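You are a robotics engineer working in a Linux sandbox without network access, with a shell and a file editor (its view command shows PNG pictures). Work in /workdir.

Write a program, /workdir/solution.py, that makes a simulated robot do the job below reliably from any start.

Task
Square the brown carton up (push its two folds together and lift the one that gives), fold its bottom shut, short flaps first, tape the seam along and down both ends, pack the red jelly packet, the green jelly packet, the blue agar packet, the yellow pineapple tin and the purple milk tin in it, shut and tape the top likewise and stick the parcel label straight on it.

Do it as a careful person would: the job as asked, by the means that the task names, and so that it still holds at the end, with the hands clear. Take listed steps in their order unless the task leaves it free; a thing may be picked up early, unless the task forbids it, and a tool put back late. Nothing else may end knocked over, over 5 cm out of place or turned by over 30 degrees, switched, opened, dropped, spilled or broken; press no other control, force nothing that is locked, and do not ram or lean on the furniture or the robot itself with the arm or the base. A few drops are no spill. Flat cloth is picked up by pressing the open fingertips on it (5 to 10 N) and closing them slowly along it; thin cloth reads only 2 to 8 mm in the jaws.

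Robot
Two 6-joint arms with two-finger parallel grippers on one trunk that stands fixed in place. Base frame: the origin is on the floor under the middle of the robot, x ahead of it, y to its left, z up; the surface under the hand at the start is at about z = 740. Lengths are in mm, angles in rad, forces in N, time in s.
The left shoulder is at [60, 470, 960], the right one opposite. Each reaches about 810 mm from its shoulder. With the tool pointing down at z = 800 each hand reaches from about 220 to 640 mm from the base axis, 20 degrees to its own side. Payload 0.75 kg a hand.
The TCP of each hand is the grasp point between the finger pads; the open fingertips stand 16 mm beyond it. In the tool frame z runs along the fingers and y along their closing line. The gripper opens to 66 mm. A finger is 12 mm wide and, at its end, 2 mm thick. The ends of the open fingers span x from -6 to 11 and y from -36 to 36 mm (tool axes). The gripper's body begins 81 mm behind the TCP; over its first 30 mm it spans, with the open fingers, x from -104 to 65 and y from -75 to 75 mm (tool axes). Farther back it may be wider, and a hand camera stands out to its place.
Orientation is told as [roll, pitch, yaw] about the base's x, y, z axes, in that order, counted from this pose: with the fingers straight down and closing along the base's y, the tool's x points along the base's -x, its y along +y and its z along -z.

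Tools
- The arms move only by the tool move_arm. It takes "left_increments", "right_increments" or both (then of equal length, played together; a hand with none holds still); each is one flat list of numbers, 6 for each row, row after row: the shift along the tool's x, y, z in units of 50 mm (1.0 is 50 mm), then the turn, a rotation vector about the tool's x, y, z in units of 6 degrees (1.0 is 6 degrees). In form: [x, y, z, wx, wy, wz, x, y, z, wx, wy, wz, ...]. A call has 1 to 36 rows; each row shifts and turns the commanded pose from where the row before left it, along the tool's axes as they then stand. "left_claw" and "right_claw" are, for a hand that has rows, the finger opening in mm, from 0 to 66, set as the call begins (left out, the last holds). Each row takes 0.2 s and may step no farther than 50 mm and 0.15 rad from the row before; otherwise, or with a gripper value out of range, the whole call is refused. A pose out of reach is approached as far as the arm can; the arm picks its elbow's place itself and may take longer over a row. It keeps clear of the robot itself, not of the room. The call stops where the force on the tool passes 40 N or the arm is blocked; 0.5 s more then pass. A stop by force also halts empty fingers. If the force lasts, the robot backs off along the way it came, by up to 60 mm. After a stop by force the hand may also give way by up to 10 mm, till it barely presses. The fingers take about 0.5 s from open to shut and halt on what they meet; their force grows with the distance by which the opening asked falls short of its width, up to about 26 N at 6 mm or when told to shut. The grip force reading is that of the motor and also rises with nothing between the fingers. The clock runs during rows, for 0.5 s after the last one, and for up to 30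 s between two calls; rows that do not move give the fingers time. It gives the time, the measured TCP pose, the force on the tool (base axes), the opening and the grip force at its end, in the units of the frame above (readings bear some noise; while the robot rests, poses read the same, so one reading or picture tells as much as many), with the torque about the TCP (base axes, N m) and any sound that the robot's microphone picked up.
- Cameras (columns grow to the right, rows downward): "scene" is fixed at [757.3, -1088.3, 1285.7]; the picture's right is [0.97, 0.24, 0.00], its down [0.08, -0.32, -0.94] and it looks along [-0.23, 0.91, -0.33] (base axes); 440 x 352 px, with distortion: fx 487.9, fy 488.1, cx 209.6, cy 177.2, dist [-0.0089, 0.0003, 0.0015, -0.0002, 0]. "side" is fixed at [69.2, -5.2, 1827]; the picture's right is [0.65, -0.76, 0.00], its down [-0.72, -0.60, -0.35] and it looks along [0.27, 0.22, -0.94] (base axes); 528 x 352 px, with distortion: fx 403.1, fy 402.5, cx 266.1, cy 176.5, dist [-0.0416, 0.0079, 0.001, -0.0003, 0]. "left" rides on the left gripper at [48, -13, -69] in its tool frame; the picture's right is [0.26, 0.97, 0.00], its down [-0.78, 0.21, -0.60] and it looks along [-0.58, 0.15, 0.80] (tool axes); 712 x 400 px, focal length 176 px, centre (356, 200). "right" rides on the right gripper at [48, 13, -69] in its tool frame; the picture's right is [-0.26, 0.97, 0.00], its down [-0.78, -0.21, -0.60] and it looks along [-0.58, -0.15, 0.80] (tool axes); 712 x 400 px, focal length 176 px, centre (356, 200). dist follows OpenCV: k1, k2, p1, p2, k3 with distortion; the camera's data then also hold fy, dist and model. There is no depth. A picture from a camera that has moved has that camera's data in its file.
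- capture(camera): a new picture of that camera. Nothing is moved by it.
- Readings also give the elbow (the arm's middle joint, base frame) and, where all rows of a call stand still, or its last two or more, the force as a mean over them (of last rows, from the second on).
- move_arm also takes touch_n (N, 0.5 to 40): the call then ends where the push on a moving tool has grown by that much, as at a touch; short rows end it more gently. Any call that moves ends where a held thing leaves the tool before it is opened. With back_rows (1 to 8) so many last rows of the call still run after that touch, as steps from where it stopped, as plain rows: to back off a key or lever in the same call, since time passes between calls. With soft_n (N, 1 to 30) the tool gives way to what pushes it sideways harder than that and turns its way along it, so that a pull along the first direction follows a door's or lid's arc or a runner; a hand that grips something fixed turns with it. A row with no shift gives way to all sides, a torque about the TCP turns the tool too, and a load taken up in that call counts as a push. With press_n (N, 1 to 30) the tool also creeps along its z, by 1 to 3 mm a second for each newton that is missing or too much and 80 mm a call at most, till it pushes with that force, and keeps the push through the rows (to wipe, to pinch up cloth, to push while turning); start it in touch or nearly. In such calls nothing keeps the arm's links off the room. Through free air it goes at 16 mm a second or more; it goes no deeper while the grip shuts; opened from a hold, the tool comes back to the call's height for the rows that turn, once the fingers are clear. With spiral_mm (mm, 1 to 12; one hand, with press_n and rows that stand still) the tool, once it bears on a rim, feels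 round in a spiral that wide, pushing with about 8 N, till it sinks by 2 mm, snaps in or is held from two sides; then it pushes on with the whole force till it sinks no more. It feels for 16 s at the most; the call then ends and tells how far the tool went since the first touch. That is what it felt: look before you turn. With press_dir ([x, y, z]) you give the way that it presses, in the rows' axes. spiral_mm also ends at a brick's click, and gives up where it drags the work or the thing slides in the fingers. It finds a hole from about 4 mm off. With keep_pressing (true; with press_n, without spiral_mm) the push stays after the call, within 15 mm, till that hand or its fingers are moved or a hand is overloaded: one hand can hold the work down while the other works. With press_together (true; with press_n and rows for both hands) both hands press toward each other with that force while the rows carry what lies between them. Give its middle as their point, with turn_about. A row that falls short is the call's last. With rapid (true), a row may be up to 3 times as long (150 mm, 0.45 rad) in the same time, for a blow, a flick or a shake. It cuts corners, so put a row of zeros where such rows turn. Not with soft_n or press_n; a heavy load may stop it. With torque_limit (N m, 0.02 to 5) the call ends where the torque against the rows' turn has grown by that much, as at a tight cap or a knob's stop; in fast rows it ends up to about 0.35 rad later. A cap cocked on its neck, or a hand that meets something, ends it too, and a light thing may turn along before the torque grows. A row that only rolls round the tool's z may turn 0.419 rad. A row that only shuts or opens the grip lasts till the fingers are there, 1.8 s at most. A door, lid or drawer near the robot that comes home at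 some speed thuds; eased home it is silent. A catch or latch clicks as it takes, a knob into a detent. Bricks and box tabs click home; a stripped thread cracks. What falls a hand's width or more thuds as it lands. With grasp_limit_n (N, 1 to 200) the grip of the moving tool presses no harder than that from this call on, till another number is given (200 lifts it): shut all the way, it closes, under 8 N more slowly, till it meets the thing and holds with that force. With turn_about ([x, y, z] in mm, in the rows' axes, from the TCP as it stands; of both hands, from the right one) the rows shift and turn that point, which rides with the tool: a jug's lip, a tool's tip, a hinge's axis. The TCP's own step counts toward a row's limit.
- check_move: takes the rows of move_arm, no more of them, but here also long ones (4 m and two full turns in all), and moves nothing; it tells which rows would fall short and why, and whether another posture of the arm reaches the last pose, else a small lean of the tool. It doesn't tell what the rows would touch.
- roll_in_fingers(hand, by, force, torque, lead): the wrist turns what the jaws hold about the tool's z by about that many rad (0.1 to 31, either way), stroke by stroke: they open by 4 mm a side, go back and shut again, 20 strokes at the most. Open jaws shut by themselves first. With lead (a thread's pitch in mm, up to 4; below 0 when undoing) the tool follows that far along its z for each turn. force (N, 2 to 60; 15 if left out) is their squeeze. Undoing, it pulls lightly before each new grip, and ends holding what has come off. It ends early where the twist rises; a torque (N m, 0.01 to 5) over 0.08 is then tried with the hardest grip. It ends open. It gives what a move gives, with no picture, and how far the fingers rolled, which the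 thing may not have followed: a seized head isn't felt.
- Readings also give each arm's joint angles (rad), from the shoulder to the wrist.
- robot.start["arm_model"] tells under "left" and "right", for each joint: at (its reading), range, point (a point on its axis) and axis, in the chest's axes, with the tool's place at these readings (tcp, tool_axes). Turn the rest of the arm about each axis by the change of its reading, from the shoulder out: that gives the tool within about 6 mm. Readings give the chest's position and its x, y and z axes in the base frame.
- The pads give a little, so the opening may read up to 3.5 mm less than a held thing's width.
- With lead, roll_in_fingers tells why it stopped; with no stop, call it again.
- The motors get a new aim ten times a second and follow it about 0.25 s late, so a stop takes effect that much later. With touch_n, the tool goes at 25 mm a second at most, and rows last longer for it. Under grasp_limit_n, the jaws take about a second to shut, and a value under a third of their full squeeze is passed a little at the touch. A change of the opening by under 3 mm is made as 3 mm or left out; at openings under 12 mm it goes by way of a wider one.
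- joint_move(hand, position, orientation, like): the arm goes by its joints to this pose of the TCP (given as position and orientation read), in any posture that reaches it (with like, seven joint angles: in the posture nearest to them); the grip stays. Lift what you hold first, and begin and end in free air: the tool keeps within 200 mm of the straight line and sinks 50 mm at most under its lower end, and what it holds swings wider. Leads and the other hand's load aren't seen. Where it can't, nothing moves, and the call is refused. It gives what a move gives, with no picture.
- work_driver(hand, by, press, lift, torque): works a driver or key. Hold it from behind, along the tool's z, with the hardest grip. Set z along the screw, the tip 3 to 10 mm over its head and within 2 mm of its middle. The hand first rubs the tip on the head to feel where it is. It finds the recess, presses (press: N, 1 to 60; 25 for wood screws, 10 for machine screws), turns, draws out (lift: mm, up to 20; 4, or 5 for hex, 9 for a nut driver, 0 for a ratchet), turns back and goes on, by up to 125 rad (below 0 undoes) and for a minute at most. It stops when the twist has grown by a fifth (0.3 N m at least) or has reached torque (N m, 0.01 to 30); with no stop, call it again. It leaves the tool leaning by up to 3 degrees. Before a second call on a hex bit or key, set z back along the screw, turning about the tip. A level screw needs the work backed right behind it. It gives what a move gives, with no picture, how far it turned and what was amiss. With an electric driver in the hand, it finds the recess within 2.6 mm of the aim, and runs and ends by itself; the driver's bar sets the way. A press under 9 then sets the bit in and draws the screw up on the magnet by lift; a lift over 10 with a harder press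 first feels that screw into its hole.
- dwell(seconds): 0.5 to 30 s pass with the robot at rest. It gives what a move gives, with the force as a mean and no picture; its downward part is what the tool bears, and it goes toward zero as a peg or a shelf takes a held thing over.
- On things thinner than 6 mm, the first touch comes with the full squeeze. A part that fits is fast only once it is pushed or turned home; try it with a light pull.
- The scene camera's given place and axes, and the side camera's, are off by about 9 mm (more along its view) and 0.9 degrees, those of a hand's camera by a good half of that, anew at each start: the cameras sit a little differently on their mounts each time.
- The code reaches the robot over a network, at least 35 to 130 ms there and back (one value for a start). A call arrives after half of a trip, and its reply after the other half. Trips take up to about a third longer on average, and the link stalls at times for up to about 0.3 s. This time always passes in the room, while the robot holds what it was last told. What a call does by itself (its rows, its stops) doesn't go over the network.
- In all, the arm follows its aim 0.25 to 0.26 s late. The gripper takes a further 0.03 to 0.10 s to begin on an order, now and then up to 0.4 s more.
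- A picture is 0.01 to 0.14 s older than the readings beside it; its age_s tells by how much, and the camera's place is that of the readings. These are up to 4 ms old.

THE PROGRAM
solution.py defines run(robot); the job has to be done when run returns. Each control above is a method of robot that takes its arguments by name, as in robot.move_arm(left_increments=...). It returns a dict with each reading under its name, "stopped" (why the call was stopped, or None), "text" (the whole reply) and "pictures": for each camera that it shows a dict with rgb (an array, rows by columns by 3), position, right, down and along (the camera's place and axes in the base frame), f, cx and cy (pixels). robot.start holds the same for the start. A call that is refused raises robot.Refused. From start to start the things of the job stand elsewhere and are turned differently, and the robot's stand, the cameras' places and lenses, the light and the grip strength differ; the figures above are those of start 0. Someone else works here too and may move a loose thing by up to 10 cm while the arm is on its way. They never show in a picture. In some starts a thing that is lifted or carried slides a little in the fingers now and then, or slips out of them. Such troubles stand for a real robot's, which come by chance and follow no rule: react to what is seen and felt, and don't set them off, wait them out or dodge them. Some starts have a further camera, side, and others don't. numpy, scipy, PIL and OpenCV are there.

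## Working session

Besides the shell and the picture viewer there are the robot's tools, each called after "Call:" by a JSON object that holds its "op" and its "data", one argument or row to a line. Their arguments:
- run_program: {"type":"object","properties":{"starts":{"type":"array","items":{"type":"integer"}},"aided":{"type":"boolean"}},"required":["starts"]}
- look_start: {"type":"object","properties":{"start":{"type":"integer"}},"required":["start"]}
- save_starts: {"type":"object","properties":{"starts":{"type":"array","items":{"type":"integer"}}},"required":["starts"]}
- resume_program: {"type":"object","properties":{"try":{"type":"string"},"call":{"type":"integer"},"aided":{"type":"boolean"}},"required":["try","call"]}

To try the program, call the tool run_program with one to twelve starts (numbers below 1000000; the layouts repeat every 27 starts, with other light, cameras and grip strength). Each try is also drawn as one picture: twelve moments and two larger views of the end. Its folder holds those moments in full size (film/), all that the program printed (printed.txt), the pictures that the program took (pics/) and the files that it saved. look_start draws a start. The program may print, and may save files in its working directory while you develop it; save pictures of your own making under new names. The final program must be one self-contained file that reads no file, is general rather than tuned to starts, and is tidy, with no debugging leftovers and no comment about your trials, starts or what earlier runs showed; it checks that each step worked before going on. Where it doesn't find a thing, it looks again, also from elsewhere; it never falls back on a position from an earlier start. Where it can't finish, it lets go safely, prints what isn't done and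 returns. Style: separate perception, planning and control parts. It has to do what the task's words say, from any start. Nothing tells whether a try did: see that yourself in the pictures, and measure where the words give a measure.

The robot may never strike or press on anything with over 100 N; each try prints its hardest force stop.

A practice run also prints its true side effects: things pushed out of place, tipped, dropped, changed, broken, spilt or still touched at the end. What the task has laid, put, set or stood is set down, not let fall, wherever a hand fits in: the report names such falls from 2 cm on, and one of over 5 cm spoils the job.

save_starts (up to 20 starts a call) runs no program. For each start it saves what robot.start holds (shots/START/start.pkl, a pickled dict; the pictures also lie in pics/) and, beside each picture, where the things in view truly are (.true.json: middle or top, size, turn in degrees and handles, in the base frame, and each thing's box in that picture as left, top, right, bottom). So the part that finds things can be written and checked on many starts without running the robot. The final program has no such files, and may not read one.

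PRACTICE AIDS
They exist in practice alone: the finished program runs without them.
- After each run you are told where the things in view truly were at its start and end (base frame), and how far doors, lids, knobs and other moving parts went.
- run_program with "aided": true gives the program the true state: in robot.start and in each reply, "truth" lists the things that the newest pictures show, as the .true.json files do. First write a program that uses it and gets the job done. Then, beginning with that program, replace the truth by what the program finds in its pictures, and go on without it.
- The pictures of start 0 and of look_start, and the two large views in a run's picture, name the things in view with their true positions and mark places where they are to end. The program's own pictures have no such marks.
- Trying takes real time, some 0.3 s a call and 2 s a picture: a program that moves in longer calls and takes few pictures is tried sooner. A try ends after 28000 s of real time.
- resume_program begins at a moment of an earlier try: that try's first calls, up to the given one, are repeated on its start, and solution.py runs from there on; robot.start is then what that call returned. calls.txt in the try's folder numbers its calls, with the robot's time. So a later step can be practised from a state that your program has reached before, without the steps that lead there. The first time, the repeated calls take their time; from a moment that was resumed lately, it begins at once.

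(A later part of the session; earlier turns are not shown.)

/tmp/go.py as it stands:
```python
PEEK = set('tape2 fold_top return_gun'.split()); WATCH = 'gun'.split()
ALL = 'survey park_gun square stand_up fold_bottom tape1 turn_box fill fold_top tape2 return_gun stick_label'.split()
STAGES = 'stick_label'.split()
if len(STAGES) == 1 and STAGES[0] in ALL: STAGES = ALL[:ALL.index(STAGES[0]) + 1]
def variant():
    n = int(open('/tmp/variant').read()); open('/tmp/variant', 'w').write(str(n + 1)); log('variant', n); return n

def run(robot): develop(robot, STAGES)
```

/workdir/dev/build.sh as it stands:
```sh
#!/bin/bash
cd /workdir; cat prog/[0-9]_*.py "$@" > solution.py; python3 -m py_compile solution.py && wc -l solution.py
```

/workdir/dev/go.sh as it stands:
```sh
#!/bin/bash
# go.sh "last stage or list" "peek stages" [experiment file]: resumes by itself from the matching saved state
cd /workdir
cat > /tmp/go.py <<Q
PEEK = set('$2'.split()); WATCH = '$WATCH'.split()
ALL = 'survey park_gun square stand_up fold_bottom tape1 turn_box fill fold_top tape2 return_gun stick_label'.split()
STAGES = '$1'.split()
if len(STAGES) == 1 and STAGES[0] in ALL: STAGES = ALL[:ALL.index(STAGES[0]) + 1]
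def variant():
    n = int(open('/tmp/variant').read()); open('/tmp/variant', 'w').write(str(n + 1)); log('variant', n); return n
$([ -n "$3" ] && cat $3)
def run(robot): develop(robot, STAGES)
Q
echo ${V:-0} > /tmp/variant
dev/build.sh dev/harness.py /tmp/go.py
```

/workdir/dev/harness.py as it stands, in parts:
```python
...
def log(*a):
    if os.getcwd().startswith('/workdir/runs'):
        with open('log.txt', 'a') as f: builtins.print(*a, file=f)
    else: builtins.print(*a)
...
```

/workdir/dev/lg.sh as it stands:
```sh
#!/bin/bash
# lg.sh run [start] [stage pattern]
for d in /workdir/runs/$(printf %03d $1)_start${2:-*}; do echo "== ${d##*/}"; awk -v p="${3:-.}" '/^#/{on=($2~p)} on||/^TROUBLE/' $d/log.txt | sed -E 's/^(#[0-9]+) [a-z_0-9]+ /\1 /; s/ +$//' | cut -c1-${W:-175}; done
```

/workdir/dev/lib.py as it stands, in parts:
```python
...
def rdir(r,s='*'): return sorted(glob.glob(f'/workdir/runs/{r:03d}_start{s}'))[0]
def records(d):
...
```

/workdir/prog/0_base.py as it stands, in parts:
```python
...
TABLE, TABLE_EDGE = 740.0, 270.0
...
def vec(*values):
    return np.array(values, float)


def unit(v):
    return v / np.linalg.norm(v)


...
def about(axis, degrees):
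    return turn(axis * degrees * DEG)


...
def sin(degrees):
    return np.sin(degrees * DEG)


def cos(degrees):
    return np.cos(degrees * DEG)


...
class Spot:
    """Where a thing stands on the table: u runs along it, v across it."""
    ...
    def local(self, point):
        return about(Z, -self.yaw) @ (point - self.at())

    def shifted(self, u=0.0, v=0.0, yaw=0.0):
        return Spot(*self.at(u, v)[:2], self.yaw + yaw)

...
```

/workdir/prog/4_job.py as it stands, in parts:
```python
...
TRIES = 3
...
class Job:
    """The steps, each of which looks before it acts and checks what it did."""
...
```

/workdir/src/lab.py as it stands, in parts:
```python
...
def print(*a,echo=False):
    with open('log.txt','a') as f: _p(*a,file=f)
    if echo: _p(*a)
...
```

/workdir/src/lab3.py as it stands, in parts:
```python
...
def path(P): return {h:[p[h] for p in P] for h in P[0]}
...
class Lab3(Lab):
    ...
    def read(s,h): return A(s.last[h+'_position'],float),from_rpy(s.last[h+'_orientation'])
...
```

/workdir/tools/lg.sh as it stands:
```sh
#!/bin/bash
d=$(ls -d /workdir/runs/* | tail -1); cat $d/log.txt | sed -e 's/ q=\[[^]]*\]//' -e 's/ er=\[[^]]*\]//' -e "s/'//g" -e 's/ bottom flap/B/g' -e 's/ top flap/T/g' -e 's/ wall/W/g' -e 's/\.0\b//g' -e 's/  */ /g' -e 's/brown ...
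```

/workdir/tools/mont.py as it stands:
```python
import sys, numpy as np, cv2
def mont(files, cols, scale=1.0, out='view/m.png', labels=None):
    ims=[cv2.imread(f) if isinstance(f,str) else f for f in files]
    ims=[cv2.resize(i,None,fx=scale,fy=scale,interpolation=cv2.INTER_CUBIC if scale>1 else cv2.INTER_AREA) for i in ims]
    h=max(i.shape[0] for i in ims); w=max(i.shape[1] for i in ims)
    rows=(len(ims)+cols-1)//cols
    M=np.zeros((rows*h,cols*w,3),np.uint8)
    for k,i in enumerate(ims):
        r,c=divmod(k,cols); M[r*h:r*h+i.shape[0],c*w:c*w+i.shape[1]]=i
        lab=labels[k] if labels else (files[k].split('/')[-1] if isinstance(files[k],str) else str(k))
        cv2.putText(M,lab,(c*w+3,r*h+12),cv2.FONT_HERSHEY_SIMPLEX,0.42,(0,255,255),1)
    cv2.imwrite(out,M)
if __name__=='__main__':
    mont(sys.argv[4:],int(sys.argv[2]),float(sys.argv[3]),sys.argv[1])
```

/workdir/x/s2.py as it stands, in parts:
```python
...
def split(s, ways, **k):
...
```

```bash
cd /workdir && cat > dev/tapestat2.py <<'E'
import re,glob,sys,numpy as np
U=np.array([np.cos(np.radians(-48)),np.sin(np.radians(-48)),0]); V=np.array([-U[1],U[0],0])
for d in sorted(sum([glob.glob(f'/workdir/runs/{int(r):03d}_*') for r in sys.argv[1:]],[])):
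    try: L=[l for l in open(d+'/log.txt').read().split('\n') if not l.startswith('      T')]
    except Exception: continue
    hold=''
    for i,l in enumerate(L[:-18]):
        if 'fit gun [' in l: hold=l.split('[')[1].split(']')[0]
        if re.match(r'#\d+ tape\d l ',l) and 'card' in L[i-1] and '|' not in l and re.match(r'#\d+ tape\d l ',L[i+1]) and re.match(r'#\d+ tape\d r ',L[i+2]):
            out=[]
            for m in L[i+2:i+17]:
                g=re.match(r'#\d+ tape\d (.) \[.*?\] e\[(.*?)\] F\[(.*?)\] g(\S+)/(\S+) ?(.*)',m)
                if not g: break
                e=np.array(g[2].split(),float); F=np.array(g[3].split(),float)
                if g[1]=='r': out.append(f'{e@U:3.0f},{e@V:2.0f},{e[2]:3.0f} F{F@U:2.0f} g{g[4]}/{g[5]}'+''.join(w[0] for w in g[6].replace(',',' ').split()[:5]).ljust(3))
            print(d[14:17],d[23:],l.split()[1][-1],hold,'|'.join(out[1:4]+out[5:6]), [o[-3:].strip() for o in out[6:]])
E
python3 dev/tapestat2.py $(seq 104 121)
```

```text
105 185 1 53 47 43  22, 8,  1 F-2 g24/33   |  1,-1,  5 F-6 g22/32r  |  5,-3, 13 F-2 g22/32r  | 12,-3, -6 F-5 g24/34r   ['', '', 's', '', '']
106 184 2 53 44 41  15, 6,  2 F-1 g24/30r  |  3, 3, -1 F-8 g22/30rsrr|  1, 1,  4 F-1 g22/30r  | 10,-2, -6 F-5 g23/31r   ['rsr', '', 's', 'ir2']
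108 184 2 52 43 41  17, 7, -1 F 1 g24/31r  |  3, 2, -1 F-6 g22/30rsrr|  1, 1,  4 F-2 g22/30r  | 10,-2, -6 F-4 g23/31r   ['sr', 'r', 's', '']
109 200 1 53 42 42  18, 7,  1 F-1 g24/30   |  2, 2, -2 F-8 g22/29rr |  3,-1,  4 F-2 g22/29r  | 10,-2, -7 F-5 g23/30r   ['', '', 's', '', '']
109 200 2 52 41 43  13, 7, -2 F 1 g24/30r  |  1, 4, -2 F-7 g22/29rsrr| -1, 2,  3 F 0 g22/29r  |  7,-1, -6 F-5 g23/30r   ['sr', 'r', 's', '', '']
109 201 1 53 40 41  22,10,  4 F-3 g24/26   |  1, 1,  0 F-6 g22/26rr |  2,-2,  7 F-5 g22/26r  | 11,-2, -6 F-4 g24/26r   ['', '', 's', '', '']
109 201 2 54 39 42  20, 2,  4 F-3 g25/26r  |  2,-2,  0 F-7 g22/24rsrr| -1,-2,  8 F 0 g22/24r  | 11,-4, -4 F-4 g24/26r   ['sr', 'r', 's', '', '']
109 202 1 53 47 39  22, 8,  1 F-0 g25/31   |  3, 2, -2 F-8 g22/30rr |  6,-3,  1 F-2 g22/29r  | 12,-4, -7 F-5 g23/31r   ['r', '', 's', '', '']
109 202 2 53 46 42  16, 9,  1 F-2 g24/31r  |  2, 2, -1 F-7 g22/30rsrr|  1, 1,  1 F-1 g22/30r  |  9,-1, -8 F-4 g23/31r   ['rsr', '', 's', '', '']
109 203 1 54 46 42  21, 7, -1 F 0 g24/32   |  3, 2, -3 F-9 g22/32rr |  6,-3,  3 F-3 g22/31r  | 11,-3, -7 F-3 g23/33r   ['r', '', 's', '', '']
109 203 2 54 46 42  15, 6, -2 F-5 g24/33r  |  3, 0, -2 F-8 g22/32rsrr|  3,-1,  2 F-4 g22/32r  |  9,-4, -7 F-5 g23/33r   ['rsr', '', 's', '', '']
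109 204 1 53 46 42  21, 8, -1 F-2 g24/33   |  1, 1, -3 F-8 g22/32rr |  3,-1, -1 F-5 g22/32r  | 12,-4, -8 F-5 g23/33r   ['r', '', 's', '', '']
109 204 2 51 42 44  14, 7, -1 F-1 g24/33r  |  1, 1, -2 F-8 g22/32rsrr|  1,-1,  0 F-2 g22/33r  | 10,-4, -5 F-2 g23/33r   ['rsr', '', 's', '', '']
109 205 1 54 46 39  18, 9,  0 F 2 g24/33   |  2, 2, -4 F-7 g22/32rr |  3,-1,  3 F-5 g22/32r  |  9,-3, -7 F-5 g23/33r   ['r', '', 's', '', '']
109 205 2 53 45 39  13, 4, -2 F-1 g24/33r  |  2, 1, -1 F-8 g22/26rsrr|  0, 0,  4 F-2 g22/26r  |  7,-4, -7 F-3 g23/32r   ['sr', '', 's', '', '']
109 206 1 52 41 42  20, 9,  0 F-5 g24/27   | -0, 3, -4 F-7 g22/25rr |  1,-1,  4 F 0 g22/25r  |  9,-2, -6 F-5 g23/27r   ['', '', 's', '', '']
109 206 2 52 43 40  19, 7,  0 F 0 g25/27r  |  1, 1, -2 F-8 g22/26rsrr|  1,-1,  5 F-2 g22/25r  |  9,-2, -5 F-3 g23/27r   ['sr', 'r', 's', '', '']
109 207 1 52 44 42  19, 6, -1 F-5 g24/33   |  0, 0, -5 F-7 g22/31rr |  3,-4,  3 F-4 g22/31r  |  9,-3, -6 F-4 g23/32r   ['r', '', 's', '', '']
109 207 2 53 46 41  14, 7,  0 F 1 g24/32r  |  2, 2, -4 F-9 g22/31rsrr|  1, 3,  3 F-4 g22/31r  |  9,-2, -8 F-4 g23/33r   ['sr', 'r', 's', '', '']
109 208 1 53 48 41  21,12, -1 F-3 g25/30   |  2, 4, -2 F-8 g22/28rr |  3, 0,  1 F-1 g22/28r  | 11,-0, -8 F-4 g23/30r   ['', '', 's', '', '']
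109 208 2 52 46 42  15, 8, -1 F-3 g24/30r  |  1, 2, -4 F-8 g22/29rsrr| -1, 2,  2 F 0 g22/28r  |  9,-1, -6 F-3 g23/30r   ['rsr', 'r', 's', '', '']
109 209 1 53 45 42  19,10,  0 F-0 g24/33   |  2, 2, -3 F-6 g22/32rr |  1,-1,  3 F-4 g22/32r  | 11,-2, -7 F-5 g23/32r   ['', '', 's', '', '']
109 209 2 53 45 42  17, 8,  2 F-1 g24/33r  |  3, 3, -2 F-9 g22/32rsr| -0, 1,  9 F-3 g22/32r  | 10,-1, -4 F-5 g23/32r   ['sr', '', 's', '', '']
109 212 1 50 41 39  20, 9,  0 F 1 g24/33   |  4, 2, -2 F-8 g22/33rr |  4,-3,  8 F-4 g22/32r  | 13,-2, -5 F-5 g23/33r   ['', '', 's', '', '']
109 212 2 53 37 43  16, 4,  1 F-4 g24/33r  |  1, 1, -2 F-8 g22/33rsrr|  0,-1,  7 F-4 g22/33r  | 11,-3, -4 F-5 g23/33r   ['sr', 'r', 's', '', '']
109 220 1 54 45 46  20, 9,  2 F-8 g24/33   |  1, 2, -3 F-7 g22/31rr |  4,-3,  6 F-2 g22/32r  | 11,-2, -6 F-5 g23/34r   ['', '', 's', '', '']
109 220 2 52 38 44  12, 5,  2 F 0 g24/33r  |  3, 2, -1 F-7 g22/33rsrr|  1, 1,  7 F-3 g22/32r  |  9,-3, -4 F-3 g23/33r   ['rsr', 'r', 's', '', '']
112 1008 1 53 41 43  20, 9,  3 F-2 g24/33   |  3, 4, -3 F-8 g22/31rr |  5,-0,  4 F-3 g22/32r  | 11,-1, -6 F-4 g23/32r   ['', '', 's', '', '']
112 1010 1 53 43 41  20, 9, -1 F 1 g25/30   |  1, 1, -4 F-8 g22/28rr |  2,-2,  5 F-5 g22/28r  |  9,-2, -7 F-5 g24/30r   ['', '', 's', '', '']
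121 1012 1 53 43 42  24, 9,  3 F 0 g25/22   |  1, 0,  0 F-7 g22/22rr |  2,-3,  3 F-3 g22/22r  | 12,-4, -7 F-4 g24/22r   ['', '', 's', '', '']
121 1012 2 53 45 42  27, 9,  2 F 1 g26/22r  |  4, 0,  2 F-8 g22/18rsrr|  4,-1,  3 F-3 g22/18   | 13,-5, -9 F-3 g24/22    ['', '', '', '', '']
121 1012 2 53 45 43  29, 9,  2 F-2 g26/21r  |  5, 1,  3 F-7 g22/18rsrr|  5,-0,  4 F-2 g22/18   | 14,-5, -9 F-4 g24/22    ['', '', '', '', '']
121 1012 2 53 43 44  28,11,  2 F-0 g26/22r  |  6, 2,  2 F-8 g22/19rsrr|  5,-0,  3 F-2 g22/20   | 16,-3, -8 F-3 g24/22    ['', '', '', '', '']
121 1012 2 53 45 45  27,11,  3 F-3 g26/22r  |  6, 3,  2 F-8 g22/19rsrr|  6, 2,  3 F-1 g22/20   | 14,-2, -7 F-5 g24/22    ['', '', '', '', '']
121 1012 2 54 46 44  29,11,  5 F 2 g26/21r  |  6, 2,  3 F-8 g22/21rsr|  7, 0,  2 F-2 g22/20   | 14,-3, -7 F-4 g24/22    ['', '', '', '', '']
121 1012 2 54 45 45  28,12,  4 F 0 g26/22r  |  6, 2,  3 F-8 g22/18rsr|  7, 0,  4 F-1 g22/18   | 14,-2, -6 F-4 g24/23    ['', '', '', '', '']
121 1013 1 55 49 45  20, 9,  1 F-1 g24/33   |  1, 2, -3 F-9 g22/32rr |  2,-2,  2 F-2 g22/33r  | 11,-3, -8 F-5 g23/33r   ['r', '', 's', '', '']
121 1013 2 54 48 46  19, 6, -2 F 1 g24/33r  |  2, 1, -3 F-8 g22/30rsr|  1,-1,  9 F-1 g22/31r  | 10,-4, -6 F-4 g24/34r   ['rsr', 'r', 's', '', '']
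121 1014 1 53 45 42  23,11,  2 F-1 g26/22   |  3, 3, -1 F-7 g22/19rr |  4,-2,  3 F-5 g22/19r  | 11,-2, -9 F-5 g24/22r   ['', '', 's', '', '']
121 1014 2 53 43 43  25,10,  0 F 2 g26/22r  |  2, 1, -2 F-8 g22/20rsrr|  2, 1,  3 F-3 g22/19   | 12,-4,-12 F-3 g24/22    ['', '', '', '', '']
121 1014 2 53 46 42  26,11, -1 F 1 g26/22r  |  4, 3, -2 F-7 g22/19rsrr|  3, 0,  2 F-4 g22/20r  | 11,-2, -9 F-4 g24/22    ['r', '', 's', '', '']
121 1014 2 54 46 42  29,11, -1 F 0 g24/22r  |  3, 1, -2 F-7 g22/21rsrr|  3, 0,  7 F-2 g22/21r  | 14,-3, -9 F-4 g25/22r   ['r', '', 's', '', '']
121 1015 1 53 44 40  17, 8,  1 F 0 g24/33   | -1, 2, -3 F-8 g22/32rr |  1,-1,  4 F-4 g22/31r  |  7,-2, -6 F-4 g23/33r   ['r', '', 's', '', '']
121 1015 2 52 42 41  12, 6,  2 F 2 g24/33r  |  1, 2,  1 F-8 g22/27rsrr|  1, 1,  4 F 1 g22/26r  |  6,-2, -4 F-5 g23/31r   ['rsr', 'r', 's', '', '']
```

```bash
cd /workdir && grep -n -i -E "gun|HUB|ROLL" prog/1_see.py | head -80
```

```text
126:    'gun': hue(-6, 14, 0.15, 0.45),
127:    'hub': lambda a, b, light: ramp(a - b, 0.1, 0.26),
169:        sides = np.roll(outline, -1, 0) - outline
249:# The tape gun, in its own axes: x along the handle toward the roller, z along the roll's axle.
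250:GUN_END, GUN_AXIS, HUB, ROLLER = 153.0, 29.0, (39, 27), vec(144, -33, -5)
251:GUN_SWAP = 168.0  # between a flipped and an unflipped gun whose handles lie in the same place
254:ROLL_RADIUS = 53.0
256:GUN_PARTS = [drum(36.5, (25.5, 26), *HUB), drum(ROLL_RADIUS, (-25, 24), *HUB, coloured=False), PLATE]
257:ROLL_PARTS = [drum(ROLL_RADIUS, (-25, 24), *HUB), PLATE]
260:def gun(R, p):
261:    return [(HANDLE, R @ np.column_stack([Y, Z, X]), p)] + [(shape, R, p) for shape in GUN_PARTS]
264:def lying_gun(spot, flipped):
265:    """The gun with its roller ahead along the spot's u, or turned end over end."""
266:    return gun(about(Z, spot.yaw) @ about(Y, 180 * flipped), spot.at(height=GUN_AXIS))
271:    """A way in which the gun can come to rest: flat, or on the rim of its roll."""
277:        """The gun's axes and middle, given where its roll is."""
279:        return R, vec(x, y, TABLE + (GUN_AXIS if self.flat else ROLL_RADIUS)) - R @ vec(*HUB, 0)
288:    """How the gun lies in the fingers: its angle to them, and its middle in the tool's axes."""
298:    def roller(self):
299:        return vec(self.x, 0, self.z) + self.R @ ROLLER
302:        return gun(tool.R @ self.R, tool.p + tool.R @ vec(self.x, 0, self.z))
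559:def sought_gun(flipped):
560:    return Sought('tape gun', lambda spot: lying_gun(spot, flipped), 'gun', GUN_AXIS + 15)
592:def find_gun(views, near, flipped):
593:    """The gun's spot and whether it lies flipped: unflipped, it shows its hub beyond the handle."""
595:        spot = sought_gun(state).find(views, near.shifted(u=GUN_SWAP * (flipped - state)))
597:            unflipped = spot.shifted(u=GUN_SWAP * state)
598:            if coloured_at(views, 'hub', unflipped.at(*HUB, GUN_AXIS + 26), 22) > 0.6:
600:            if state and spot.at(-HUB[0], HUB[1])[0] > TABLE_EDGE:
605:def likeliest_roll(views, lie):
606:    """Try the gun everywhere and at every yaw: red along the handle, none around it, and brown at the roll."""
608:    probes = [('gun', p + x * R[:, 0], ((0, 1), (-26, -0.5), (26, -0.5))) for x in (-138, -102, -66, -30)]
609:    probes += [('gun', p - 165 * R[:, 0], ((0, -1),)), ('taped card', p + R @ vec(HUB[0], 66, 0), ((0, 2),))]
623:def find_fallen_gun(views):
624:    """How the gun rests, wherever it is and however it is turned, with its axes and middle."""
627:        handle = best_fit(views, lambda v: gun(*lie.pose(*v)), [(*likeliest_roll(views, lie), 0)],
628:                          (15, 15, 8, 1 if lie.flat else 6), 'gun', (10, 7, 5, 3, 3), 0.3)
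630:            roll = fit(views, lambda v: [(part, *lie.pose(*v)) for part in ROLL_PARTS], handle.values,
632:            options.append((handle.match * roll.match, lie, lie.pose(*handle.values)))
644:    found = best_fit(views, lambda v: Hold(*v).model(tool), [astuple(USUAL_HOLD)], (8, 10, 10), 'gun',
```

```bash
cd /workdir && for s in 1012 1013 1014; do W=300 dev/lg.sh 121 $s tape2 | grep -v "^   fit" | sed -n 1,52p | sed -E 's/^ +T .*(red tape gun.*)/      \1/' | paste - - | sed -n 8,23p | cut -c1-220; done; python3 - <<'E'
import sys; sys.path.insert(0,'dev')
from lib import *
R=records(rdir(121,1012))
r=[r for r in R if r['tag']=='tape2' and r['cam']=='scene'][12]
print(r['n']); print(r['seen']['red tape gun']); print(list(r['seen']))
E
```

```text
      red tape gun[384.0, -421.0, 889.0] y-180.0 t115	#303 r [398 -243 1019] e[0 -1 3] F[-6 -1 -6] g22/22
      red tape gun[383.0, -233.0, 956.0] y40.0 t89	#305 l [355 -24 1079] e[-4 -1 5] F[-4 7 -2] g66/0
      red tape gun[383.0, -233.0, 956.0] y38.0 t89	#308 l [357 135 1002] e[-2 -1 2] F[7 -6 0] g66/0
      red tape gun[384.0, -233.0, 957.0] y37.0 t89	#311 l [409 -1 936] e[-5 -2 2] F[-8 9 -2] g66/0
      red tape gun[384.0, -233.0, 957.0] y36.0 t89	#313 l [417 4 849] e[-6 -1 1] F[-6 4 20] g66/0
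      red tape gun[384.0, -233.0, 957.0] y34.0 t89	#315 r [286 144 988] e[1 -4 6] F[-3 -12 -4] g22/21
      red tape gun[285.0, 161.0, 927.0] y74.0 t89	#317 r [315 128 982] e[25 -14 2] F[-7 -8 -5] g26/22 rip
      red tape gun[307.0, 145.0, 921.0] y168.0 t96	#319 r [338 85 1072] e[3 -3 2] F[5 15 -2] g22/18 rip, snap, rip, rip
      red tape gun[326.0, 102.0, 1008.0] y159.0 t94	#321 r [337 84 1057] e[2 -4 3] F[2 6 16] g22/18
      red tape gun[323.0, 101.0, 993.0] y167.0 t96	#323 r [352 66 1058] e[3 -6 4] F[1 9 10] g22/19
      red tape gun[338.0, 83.0, 993.0] y164.0 t95	#325 l [474 105 938] e[-4 -2 4] F[12 -5 -2] g66/0
      red tape gun[338.0, 82.0, 994.0] y164.0 t95	#328 r [542 -164 1006] e[ 5 -13 -9] F[-7 -2 -2] g24/22
      red tape gun[500.0, -125.0, 977.0] y145.0 t100	#330 l [368 51 868] e[-4 -4 6] F[1 -1 5] g66/0
      red tape gun[500.0, -124.0, 977.0] y145.0 t100	#332 l [365 52 850] e[-7 -2 2] F[2 -3 20] g66/0
      red tape gun[500.0, -125.0, 977.0] y145.0 t100	#335 r [581 -205 883] e[-8 8 -1] F[-5 -5 1] g23/22
      red tape gun[529.0, -166.0, 868.0] y148.0 t94	#337 r [527 -140 971] e[-4 3 4] F[10 1 -5] g24/22
      red tape gun[373.0, -451.0, 889.0] y179.0 t115	#302 r [397 -243 1017] e[-1 -1 2] F[-6 -1 -5] g22/32
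      red tape gun[374.0, -232.0, 949.0] y-40.0 t90	#304 l [359 -26 1076] e[-1 -2 2] F[-6 7 -2] g66/0
      red tape gun[374.0, -232.0, 949.0] y-21.0 t90	#307 l [366 136 1001] e[0 -1 0] F[7 -6 0] g66/0
      red tape gun[375.0, -232.0, 950.0] y-12.0 t90	#310 l [420 1 934] e[-2 0 1] F[-7 9 0] g66/0
      red tape gun[375.0, -232.0, 950.0] y-7.0 t90	#312 l [428 4 848] e[-2 -1 0] F[-6 4 20] g66/0
      red tape gun[375.0, -231.0, 950.0] y-3.0 t90	#314 r [293 146 988] e[2 -1 1] F[-2 -13 -5] g22/33
      red tape gun[280.0, 164.0, 917.0] y55.0 t89	#316 r [314 132 983] e[17 -10 -2] F[-6 -7 -5] g24/33 rip
      red tape gun[296.0, 149.0, 909.0] y166.0 t93	#318 r [345 85 1072] e[2 -1 -3] F[4 14 -3] g22/30 rip, snap, rip
      red tape gun[320.0, 108.0, 998.0] y149.0 t93	#320 r [343 85 1067] e[0 -1 9] F[0 2 17] g22/31 rip
      red tape gun[318.0, 107.0, 994.0] y151.0 t93	#322 r [356 67 1067] e[1 -4 9] F[-1 7 12] g22/31 rip
      red tape gun[331.0, 90.0, 994.0] y147.0 t93	#324 l [486 107 936] e[0 -1 2] F[13 -5 -2] g66/0
      red tape gun[332.0, 90.0, 994.0] y147.0 t93	#327 r [546 -167 1012] e[ 4 -10 -6] F[-8 -2 2] g24/34 rip
      red tape gun[497.0, -113.0, 976.0] y134.0 t93	#329 l [380 53 863] e[-1 -2 2] F[1 0 3] g66/0
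      red tape gun[497.0, -113.0, 976.0] y134.0 t93	#331 l [378 55 850] e[-2 1 1] F[0 0 26] g66/0
      red tape gun[497.0, -113.0, 976.0] y134.0 t92	#334 r [593 -222 885] e[-2 -2 0] F[-1 -8 3] g22/33 rip, snap, rip
      red tape gun[537.0, -160.0, 869.0] y134.0 t93	#336 r [537 -150 975] e[0 -1 4] F[11 0 -6] g23/33 rip
      red tape gun[380.0, -420.0, 888.0] y-178.0 t115	#324 r [399 -240 1022] e[1 2 7] F[-6 -2 -3] g27/22
      red tape gun[426.0, -251.0, 869.0] y-9.0 t89	#326 l [360 -24 1077] e[1 0 3] F[-5 7 -2] g66/0
      red tape gun[426.0, -250.0, 869.0] y-9.0 t89	#329 l [358 -25 1160] e[-1 -2 0] F[1 0 -4] g66/0
      red tape gun[426.0, -250.0, 869.0] y-8.0 t89	#332 l [347 57 1045] e[2 1 0] F[6 -7 0] g66/0
      red tape gun[426.0, -250.0, 870.0] y-8.0 t89	   LETGO Mishap('the gun lies badly in the fingers')
#335 l [339 97 1074] e[1 0 -1] F[5 -5 0] g66/0	      red tape gun[426.0, -250.0, 870.0] y-8.0 t89
#337 r [412 -432 1065] e[0 1 2] F[6 0 -1] g22/22	      red tape gun[373.0, -420.0, 908.0] y-179.0 t100
#339 r [420 -431 1034] e[8 2 76] F[2 0 -1] g22/22  STOP stopped in row 12 (right hand): the force on the tool changed by as much as was asked; the commanded pose now	      red tape gun[353.0, -425.0, 887.0] y-172.0 t112
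#341 r [621 -438 764] e[-8 -5 -9] F[-14 -1 1] g22/11	      red tape gun[462.0, -428.0, 768.0] y-179.0 t177
#343 r [621 -437 763] e[-7 -4 -10] F[-14 -1 2] g55/0	      red tape gun[463.0, -429.0, 767.0] y-179.0 t176
#345 r [622 -436 824] e[-6 -3 -9] F[1 0 -5] g55/0	      red tape gun[463.0, -429.0, 767.0] y-179.0 t176
#347 l [338 97 1073] e[0 0 0] F[0 0 0] g66/0 | r [622 -437 824] e[-7 -4 -9] F[-2 0 0] g66/0	      red tape gun[463.0, -429.0, 767.0] y-179.0 t176
#349 l [331 138 1098] e[0 0 -5] F[5 -6 0] g66/0	      red tape gun[463.0, -429.0, 767.0] y-179.0 t176
#352 r [623 -436 870] e[-6 -3 -10] F[2 0 -4] g66/0	      red tape gun[463.0, -429.0, 767.0] y-179.0 t176
#355 l [364 135 953] e[0 -1 0] F[0 -1 3] g66/0 | r [363 -97 952] e[0 1 -2] F[0 0 3] g66/0	      T [456.0, 68.0, 787.0] y-50 t90 sh ? b:90,?,90,90 t:53,89,52,89
#359 r [579 -435 858] e[-1 -2 -1] F[2 0 4] g66/0	      red tape gun[463.0, -429.0, 767.0] y-179.0 t176
316
{'name': 'red tape gun', 'centre': [285.0, 161.0, 927.0], 'size': [307.0, 125.0, 58.0], 'yaw': 74.0, 'tilt': 89, 'foot_top_z': [773.0, 1081.0], 'handles': [[295.0, 146.0, 1020.0]]}
['brown carton', 'red jelly packet', 'green jelly packet', 'blue agar packet', 'yellow pineapple tin', 'purple milk tin', 'parcel label', 'brown carton front top flap', 'brown carton right top flap', 'brown carton back top flap', 'red tape gun', 'brown carton left top flap', 'brown carton right wall', 'brown carton back wall', 'brown carton front bottom flap', 'brown carton back bottom flap']
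```

```bash
cd /workdir && cat > dev/roller.py <<'E'
import sys; sys.path.insert(0,'dev')
from lib import *
def gunpose(t,V):
    c=np.array(t['centre']); h=np.array(t['handles'][0]); x=unit(c-h)   # roughly along the handle
    return c,h,x
for d in sorted(glob.glob(f'/workdir/runs/{int(sys.argv[1]):03d}_start{sys.argv[2] if len(sys.argv)>2 else "*"}')):
    R=[r for r in records(d) if r['tag'].startswith('tape') and r['cam']=='scene']
    L={int(l.split()[0][1:]):l for l in open(d+'/log.txt') if l.startswith('#')}
    print(d)
    box=None;k=0
    for r in R:
        S=r['seen']
        if 'brown carton' in S:
            t=S['brown carton']; sp=Spot(*t['centre'][:2],t['yaw']); 
            box=sp.shifted(v=-76.5) if r['tag']=='tape2' else None
        g=S.get('red tape gun')
        if not g or box is None or g['centre'][1]<-200: continue
        c=np.array(g['centre']); h=np.array(g['handles'][0]); x=unit(c-h)
        zz=cos(g['tilt'])
        # axle: unit, perpendicular to x, with that z part, near +-V
        best=None
        for a in np.arange(0,360,0.25):
            z=vec(sin(g['tilt'])*cos(a),sin(g['tilt'])*sin(a),zz)
            if z@box.V<-0.7*0 and 0: continue
            s=abs(z@x)+ (0 if z@box.V*SG>0 else 9) if (SG:=1) else 0
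            if best is None or s<best[0]: best=(s,z)
        z=best[1]; y=np.cross(z,x); Rg=np.column_stack([x,y,z])
        l=L.get(r['n']-1,'')
        if ' r [' not in l: continue
        print(r['n'],'c',box.local(c).round(),'h',box.local(h).round(),'x',(about(Z,-box.yaw)@x).round(2),'t',g['tilt'],'low',g['foot_top_z'][0]-TABLE, l.split(' g')[-1].strip())
        k+=1
        if k>=int(sys.argv[3] if len(sys.argv)>3 else 9): break
E
python3 dev/roller.py 121 '*' 9
```

```text
/workdir/runs/121_start1012
316 c [-181.    5.  187.] h [-163.    3.  280.] x [-0.19  0.02 -0.98] t 89 low 33.0 22/21
318 c [-155.   12.  181.] h [-128.   17.  272.] x [-0.28 -0.05 -0.96] t 96 low 21.0 26/22 rip
320 c [-110.   -1.  268.] h [-80.   6. 358.] x [-0.31 -0.07 -0.95] t 94 low 106.0 22/18 rip, snap, rip, rip
322 c [-111.   -4.  253.] h [-81.   5. 343.] x [-0.31 -0.09 -0.95] t 96 low 91.0 22/18
324 c [-87.  -4. 253.] h [-57.   3. 344.] x [-0.31 -0.08 -0.95] t 95 low 91.0 22/19
329 c [176. -14. 237.] h [258.   4. 283.] x [-0.86 -0.19 -0.48] t 100 low 88.0 24/22
336 c [226. -18. 128.] h [313.   9. 156.] x [-0.91 -0.28 -0.3 ] t 94 low -1.0 23/22
338 c [162. -17. 183.] h [217.   9. 255.] x [-0.59 -0.28 -0.76] t 102 low 16.0 24/22
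387 c [-180.    7.  188.] h [-162.    5.  282.] x [-0.19  0.02 -0.98] t 89 low 34.0 22/22
/workdir/runs/121_start1013
315 c [-183.    5.  177.] h [-165.    3.  270.] x [-0.19  0.02 -0.98] t 89 low 23.0 22/33
317 c [-161.    8.  169.] h [-138.   11.  261.] x [-0.24 -0.03 -0.97] t 93 low 11.0 24/33 rip
319 c [-114.   -0.  258.] h [-83.   4. 348.] x [-0.32 -0.04 -0.95] t 93 low 96.0 22/30 rip, snap, rip
321 c [-114.   -2.  254.] h [-84.   2. 344.] x [-0.32 -0.05 -0.95] t 93 low 91.0 22/31 rip
323 c [-93.  -3. 254.] h [-62.   2. 344.] x [-0.33 -0.05 -0.94] t 93 low 91.0 22/31 rip
328 c [169.  -7. 236.] h [252.  -2. 282.] x [-0.87 -0.05 -0.49] t 93 low 89.0 24/34 rip
335 c [231.  -6. 129.] h [323.  -2. 153.] x [-0.97 -0.05 -0.25] t 93 low 7.0 22/33 rip, snap, rip
337 c [163.  -3. 179.] h [225.   1. 250.] x [-0.66 -0.04 -0.75] t 94 low 13.0 23/33 rip
339 c [ 198. -104.  274.] h [242. -99. 359.] x [-0.46 -0.05 -0.89] t 94 low 108.0 22/33 snap
/workdir/runs/121_start1014
390 c [-181.    5.  186.] h [-163.    5.  279.] x [-0.19  0.01 -0.98] t 90 low 32.0 22/21
392 c [-155.   10.  178.] h [-129.   16.  269.] x [-0.28 -0.07 -0.96] t 96 low 18.0 26/22 rip
394 c [-110.   -1.  264.] h [-81.   6. 355.] x [-0.3  -0.07 -0.95] t 94 low 102.0 22/20 rip, snap, rip, rip
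396 c [-112.   -4.  253.] h [-83.   5. 344.] x [-0.3  -0.09 -0.95] t 95 low 91.0 22/19
398 c [-89.  -4. 253.] h [-60.   3. 344.] x [-0.3  -0.08 -0.95] t 95 low 91.0 22/20
403 c [173. -13. 235.] h [256.   4. 278.] x [-0.87 -0.17 -0.45] t 101 low 88.0 24/22
410 c [224. -19. 126.] h [310.   9. 156.] x [-0.9  -0.29 -0.31] t 94 low -5.0 24/22
412 c [164. -16. 180.] h [218.  10. 253.] x [-0.58 -0.28 -0.77] t 102 low 13.0 24/22
461 c [-180.    7.  185.] h [-163.    6.  279.] x [-0.17  0.01 -0.99] t 89 low 31.0 22/22
/workdir/runs/121_start1015
353 c [-184.    8.  182.] h [-167.    7.  276.] x [-0.18  0.01 -0.98] t 90 low 29.0 22/32
355 c [-165.   11.  177.] h [-145.   14.  270.] x [-0.21 -0.03 -0.98] t 91 low 21.0 24/33 rip
357 c [-114.    4.  266.] h [-84.   8. 356.] x [-0.32 -0.04 -0.95] t 92 low 104.0 22/27 rip, snap, rip, rip
359 c [-114.    2.  253.] h [-85.   6. 344.] x [-0.31 -0.05 -0.95] t 93 low 92.0 22/26 rip
361 c [-90.   2. 253.] h [-62.   6. 344.] x [-0.29 -0.05 -0.95] t 93 low 92.0 22/27 rip
366 c [169.   0. 237.] h [251.   3. 286.] x [-0.86 -0.03 -0.51] t 90 low 89.0 23/31 rip
373 c [231.  -0. 131.] h [323.   4. 154.] x [-0.97 -0.05 -0.24] t 92 low 9.0 22/28 rip, snap, rip
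375 c [161.   4. 182.] h [224.   8. 254.] x [-0.66 -0.05 -0.75] t 93 low 17.0 22/29 rip
```

```bash
cd /workdir && ls runs/120_start1016/pics/*.png | tail -12 | xargs -n1 basename | tr '\n' ' '; python3 - <<'E'
import sys,cv2,glob; sys.path.insert(0,'tools')
from mont import mont
fs=sorted(glob.glob('runs/120_start1016/pics/*.png'))[-10:-6]
ims=[cv2.resize(cv2.imread(f)[0:230,200:520],None,fx=2,fy=2,interpolation=cv2.INTER_CUBIC) for f in fs]
mont(ims,2,1.0,labels=[f[-14:] for f in fs])
E
```

```text
332_left.png 334_left.png 362_left.png 363_right.png 365_left.png 366_right.png 369_right.png 383_right.png 386_left.png 387_right.png 390_left.png 407_right.png 
```

View /workdir/view/m.png

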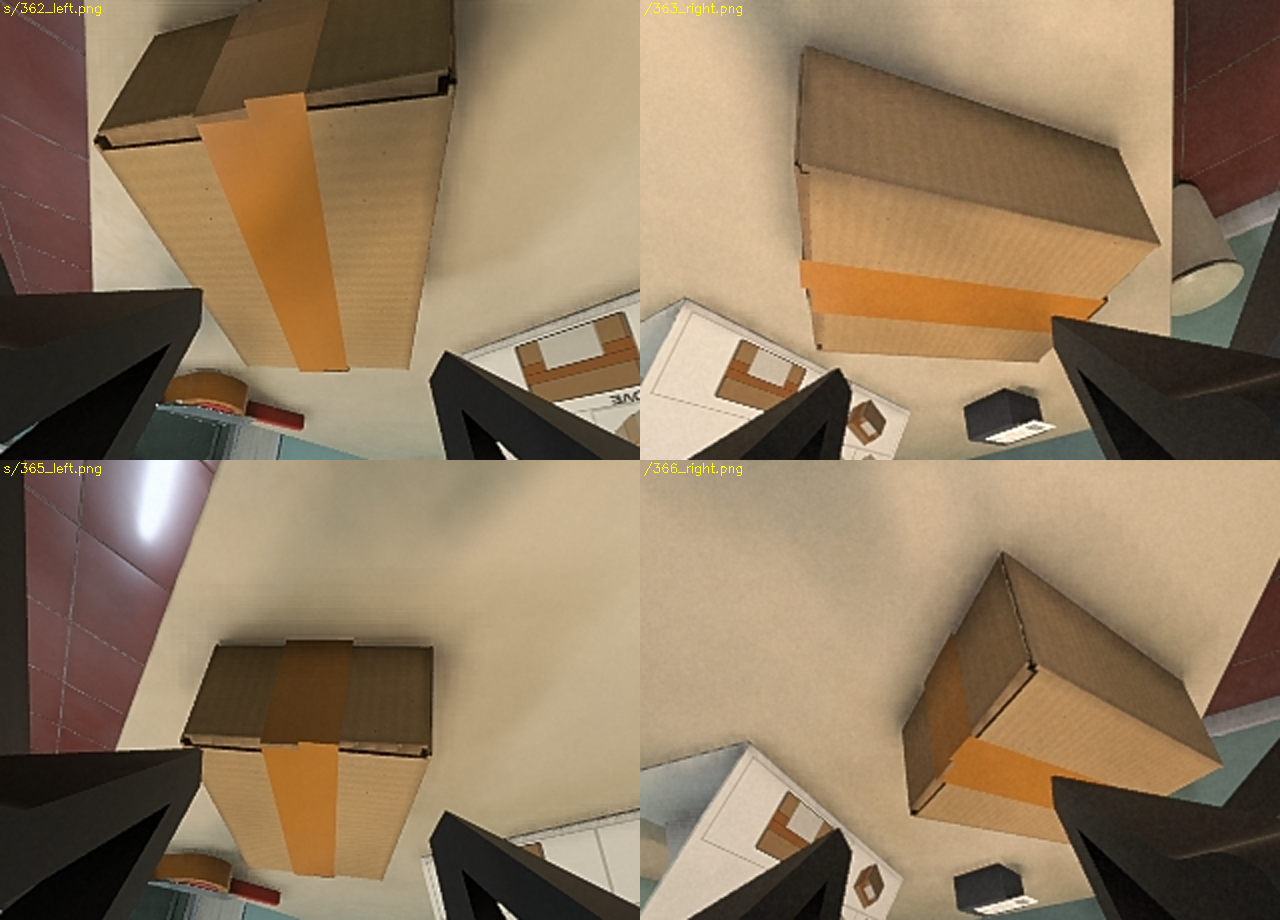

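```bash
cd /workdir && cat > x/tapev.py <<'E'
_n = variant()
F, DV, LEAN = [(11, -11, -3), (8, -8, -3), (11, -15, -3), (9, -11, -3)][_n % 4]
AT_FIRST_END = ((-123, 0, -57, 0, 0, 0), (-121, DV, -57, LEAN, F, 0))
UP_FIRST_END = ((-121, DV, -6, 0, F, 0), (-122, 0, -4, 5, 2, 0), (-122, 0, 28, 8, 1, 0), (-90, 0, 28, 8, 0.5, 0))
_rep = Job.repeat
Job.repeat = lambda s, failure, act, done, tries=TRIES: _rep(s, failure, act, done, 1 if 'tape does' in failure else tries)
E
WATCH="gun" dev/go.sh "fold_top tape2" "tape2" x/tapev.py
```

```text
2584 solution.py
```

Call:
{"op": "resume_program", "data": {
  "try": "121_start1012",
  "call": 287,
  "aided": true
}}

```text
start 1012: the program ran to its end; ended at 761 s after 72 calls; force stops 0; side effects: none; picture: runs/122_start1012/film.png
truly, at the start (base frame, mm): brown carton middle [436.0, 137.0, 742.0], turned -117.0 degrees; red jelly packet middle [330.0, 400.0, 755.0], turned -103.0 degrees; brown carton inside top [401.0, 155.0, 818.0], turned -117.0 degrees; green jelly packet middle [414.0, 395.0, 755.0], turned -94.0 degrees; blue agar packet middle [437.0, 513.0, 752.0], turned -77.0 degrees; yellow pineapple tin middle [344.0, 551.0, 758.0], turned -109.0 degrees; purple milk tin middle [359.0, -288.0, 757.0], turned -69.0 degrees; parcel label middle [538.0, 421.0, 815.0], turned -88.0 degrees; brown carton back bottom flap middle [294.0, 41.0, 751.0], turned to 0.0 degrees (shut 90.0, open 0.0); brown carton right bottom flap middle [284.0, 12.0, 744.0], turned to -0.0 degrees (shut 90.0, open 0.0); brown carton back wall middle [369.0, 3.0, 751.0], turned to 178.0 degrees (shut 90.0, open 0.0); brown carton right wall middle [355.0, -24.0, 744.0], turned to 2.0 degrees (shut 90.0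, open 0.0); label feeder middle [564.0, 421.0, 777.0], turned -88.0 degrees; brown carton back top flap middle [444.0, -35.0, 751.0], turned to 0.0 degrees (shut 90.0, open 0.0); brown carton right top flap middle [427.0, -60.0, 744.0], turned to -0.0 degrees (shut 90.0, open 0.0); brown carton front bottom flap middle [361.0, 174.0, 742.0], turned to 0.0 degrees (shut 90.0, open 0.0)
truly, at the end (base frame, mm): brown carton middle [455.0, 70.0, 787.0], turned -50.0 degrees; red jelly packet middle [465.0, -2.0, 762.0], turned -50.0 degrees; green jelly packet middle [407.0, -51.0, 762.0], turned -51.0 degrees; blue agar packet middle [330.0, 48.0, 759.0], turned -50.0 degrees; yellow pineapple tin middle [383.0, 97.0, 765.0], turned -78.0 degrees; purple milk tin middle [408.0, 37.0, 762.0], turned -102.0 degrees; parcel label middle [538.0, 421.0, 815.0], turned -88.0 degrees; brown carton back top flap middle [365.0, -13.0, 856.0], turned to 53.3 degrees (shut 90.0, open 0.0); brown carton left top flap middle [356.0, 73.0, 830.0], turned to 88.8 degrees (shut 90.0, open 0.0); brown carton front top flap middle [432.0, 51.0, 856.0], turned to 53.0 degrees (shut 90.0, open 0.0); brown carton right top flap middle [441.0, -35.0, 829.0], turned to 89.9 degrees (shut 90.0, open 0.0); brown carton left wall middle [330.0, 101.0, 787.0], turned to 87.4 degrees (shut 90.0, open 0.0); brown carton back wall middle [341.0, -33.0, 787.0], turned to 92.6 degrees (shut 90.0, open 0.0); brown carton right wall middle [467.0, -63.0, 787.0], turned to 87.4 degrees (shut 90.0, open 0.0); brown carton left bottom flap middle [356.0, 73.0, 745.0], turned to 89.7 degrees (shut 90.0, open 0.0); brown carton back bottom flap middle [371.0, -9.0, 742.0], turned to 90.0 degrees (shut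 90.0, open 0.0)
truly, parts that move: brown carton back bottom flap turns from 90 (shut) to 0 (open) degrees: 0 at the start, -1.5 to 90.5 on the way, 90 at the end; brown carton right bottom flap turns from 90 (shut) to 0 (open) degrees: -0 at the start, -1.7 to 172 on the way, 89.8 at the end; brown carton back wall turns from 90 (shut) to 0 (open) degrees: 178 at the start, 45 to 178 on the way, 92.6 at the end; brown carton right wall turns from 90 (shut) to 0 (open) degrees: 2 at the start, 2 to 135 on the way, 87.4 at the end; brown carton back top flap turns from 90 (shut) to 0 (open) degrees: 0 at the start, -78.9 to 90.3 on the way, 53.3 at the end; brown carton right top flap turns from 90 (shut) to 0 (open) degrees: -0 at the start, -76.2 to 113.1 on the way, 89.9 at the end; brown carton front bottom flap turns from 90 (shut) to 0 (open) degrees: 0 at the start, -1 to 90.4 on the way, 90 at the end; brown carton left bottom flap turns from 90 (shut) to 0 (open) degrees: 0 at the start, -1.7 to 172 on the way, 89.7 at the end
TROUBLE tape2 Trouble('the tape does not hold')
```

Call:
{"op": "resume_program", "data": {
  "try": "121_start1012",
  "call": 287,
  "aided": true
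}}

```text
start 1012: the program ran to its end; ended at 762 s after 75 calls; force stops 0; side effects: none; picture: runs/123_start1012/film.png
truly, at the start (base frame, mm): brown carton middle [436.0, 137.0, 742.0], turned -117.0 degrees; red jelly packet middle [330.0, 400.0, 755.0], turned -103.0 degrees; brown carton inside top [401.0, 155.0, 818.0], turned -117.0 degrees; green jelly packet middle [414.0, 395.0, 755.0], turned -94.0 degrees; blue agar packet middle [437.0, 513.0, 752.0], turned -77.0 degrees; yellow pineapple tin middle [344.0, 551.0, 758.0], turned -109.0 degrees; purple milk tin middle [359.0, -288.0, 757.0], turned -69.0 degrees; parcel label middle [538.0, 421.0, 815.0], turned -88.0 degrees; brown carton back bottom flap middle [294.0, 41.0, 751.0], turned to 0.0 degrees (shut 90.0, open 0.0); brown carton right bottom flap middle [284.0, 12.0, 744.0], turned to -0.0 degrees (shut 90.0, open 0.0); brown carton back wall middle [369.0, 3.0, 751.0], turned to 178.0 degrees (shut 90.0, open 0.0); brown carton right wall middle [355.0, -24.0, 744.0], turned to 2.0 degrees (shut 90.0, open 0.0); label feeder middle [564.0, 421.0, 777.0], turned -88.0 degrees; brown carton back top flap middle [444.0, -35.0, 751.0], turned to 0.0 degrees (shut 90.0, open 0.0); brown carton right top flap middle [427.0, -60.0, 744.0], turned to -0.0 degrees (shut 90.0, open 0.0); brown carton front bottom flap middle [361.0, 174.0, 742.0], turned to 0.0 degrees (shut 90.0, open 0.0)
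truly, at the end (base frame, mm): brown carton middle [456.0, 69.0, 787.0], turned -50.0 degrees; red jelly packet middle [465.0, -3.0, 762.0], turned -50.0 degrees; brown carton inside top [397.0, 20.0, 748.0], turned -50.0 degrees; purple milk tin middle [409.0, 36.0, 762.0], turned -102.0 degrees; parcel label middle [538.0, 421.0, 815.0], turned -88.0 degrees; brown carton right top flap middle [441.0, -36.0, 829.0], turned to 90.0 degrees (shut 90.0, open 0.0); brown carton left top flap middle [356.0, 71.0, 829.0], turned to 90.0 degrees (shut 90.0, open 0.0); brown carton left wall middle [331.0, 100.0, 787.0], turned to 87.4 degrees (shut 90.0, open 0.0); brown carton right wall middle [467.0, -65.0, 787.0], turned to 87.4 degrees (shut 90.0, open 0.0); brown carton back top flap middle [371.0, -10.0, 833.0], turned to 90.3 degrees (shut 90.0, open 0.0); brown carton front top flap middle [426.0, 45.0, 833.0], turned to 90.3 degrees (shut 90.0, open 0.0); brown carton back wall middle [342.0, -34.0, 787.0], turned to 92.6 degrees (shut 90.0, open 0.0); brown carton right bottom flap middle [441.0, -36.0, 745.0], turned to 89.7 degrees (shut 90.0, open 0.0); brown carton back bottom flap middle [371.0, -10.0, 742.0], turned to 90.0 degrees (shut 90.0, open 0.0); brown carton front bottom flap middle [426.0, 45.0, 742.0], turned to 90.0 degrees (shut 90.0, open 0.0); red tape gun middle [482.0, -419.0, 767.0], turned 180.0 degrees
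truly, parts that move: brown carton back bottom flap turns from 90 (shut) to 0 (open) degrees: 0 at the start, 0 to 90.1 on the way, 90 at the end; brown carton right bottom flap turns from 90 (shut) to 0 (open) degrees: -0 at the start, -0 to 89.7 on the way, 89.7 at the end; brown carton back wall turns from 90 (shut) to 0 (open) degrees: 178 at the start, 92.6 to 178 on the way, 92.6 at the end; brown carton right wall turns from 90 (shut) to 0 (open) degrees: 2 at the start, 2 to 87.4 on the way, 87.4 at the end; brown carton back top flap turns from 90 (shut) to 0 (open) degrees: 0 at the start, 0 to 90.3 on the way, 90.3 at the end; brown carton right top flap turns from 90 (shut) to 0 (open) degrees: -0 at the start, -0 to 90 on the way, 90 at the end; brown carton front bottom flap turns from 90 (shut) to 0 (open) degrees: 0 at the start, 0 to 90 on the way, 90 at the end; brown carton left top flap turns from 90 (shut) to 0 (open) degrees: 88.8 at the start, 88.8 to 90 on the way, 90 at the end
tape2 362;
```

```bash
cd /workdir && python3 dev/tapestat2.py 122 123; for r in 122 123; do python3 dev/roller.py $r '*' 9; done
```

```text
122 1012 2 53 44 42  25, 7, -1 F-9 g26/22r  |  4, 0,  1 F-8 g22/20   |  4,-1,  3 F-0 g22/20   | 13,-5, -9 F-4 g24/22    ['', '', '', '', '']
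123 1012 2 53 44 43  17, 5,  3 F 3 g24/22r  |  4, 0,  0 F-8 g22/22rsrr|  4,-2,  2 F-3 g22/22r  | 12,-4, -9 F-5 g23/22r   ['sr', 'r', 's', '', '']
/workdir/runs/122_start1012
316 c [-181.    5.  186.] h [-163.    5.  280.] x [-0.19  0.01 -0.98] t 89 low 32.0 22/22
318 c [-155.   -1.  178.] h [-129.    5.  269.] x [-0.27 -0.06 -0.96] t 96 low 17.0 26/22 rip
320 c [-111.   -1.  267.] h [-80.   6. 357.] x [-0.32 -0.07 -0.94] t 95 low 105.0 22/20
322 c [-110.   -5.  254.] h [-81.   6. 343.] x [-0.31 -0.12 -0.94] t 97 low 91.0 22/20
324 c [-87.  -6. 254.] h [-58.   5. 343.] x [-0.31 -0.11 -0.94] t 97 low 91.0 22/20
329 c [175. -14. 237.] h [257.   5. 281.] x [-0.86 -0.2  -0.46] t 101 low 89.0 24/22
336 c [226. -18. 129.] h [312.  10. 157.] x [-0.91 -0.3  -0.29] t 95 low 1.0 23/22
338 c [162. -19. 183.] h [217.  10. 255.] x [-0.58 -0.3  -0.75] t 103 low 16.0 24/22
/workdir/runs/123_start1012
316 c [-180.    5.  186.] h [-163.    3.  280.] x [-0.18  0.01 -0.98] t 90 low 32.0 22/22
318 c [-162.    2.  181.] h [-140.    1.  274.] x [-0.22  0.01 -0.97] t 90 low 25.0 24/22 rip
320 c [-111.    2.  269.] h [-80.   4. 359.] x [-0.32 -0.02 -0.95] t 91 low 107.0 22/22 rip, snap, rip, rip
322 c [-111.   -1.  253.] h [-82.   3. 344.] x [-0.31 -0.04 -0.95] t 92 low 92.0 22/22 rip
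324 c [-86.  -1. 253.] h [-57.   2. 344.] x [-0.3  -0.03 -0.95] t 92 low 92.0 22/21 rip
329 c [175.  -4. 237.] h [257.  -1. 286.] x [-0.86 -0.03 -0.51] t 90 low 89.0 23/22 rip
336 c [231.  -3. 132.] h [322.   2. 155.] x [-0.97 -0.05 -0.24] t 92 low 10.0 22/22 snap, rip
338 c [159.  -1. 182.] h [220.   3. 255.] x [-0.64 -0.04 -0.77] t 93 low 17.0 24/23 rip
```

```bash
cd /workdir && sed -i 's/^F, DV, LEAN = .*/F, DV, LEAN = [(4.5, -4, -3), (6, -5, -3), (9.5, -9, -3)][_n % 3]/' x/tapev.py && WATCH="gun" dev/go.sh "fold_top tape2" "tape2" x/tapev.py
```

```text
2584 solution.py
```

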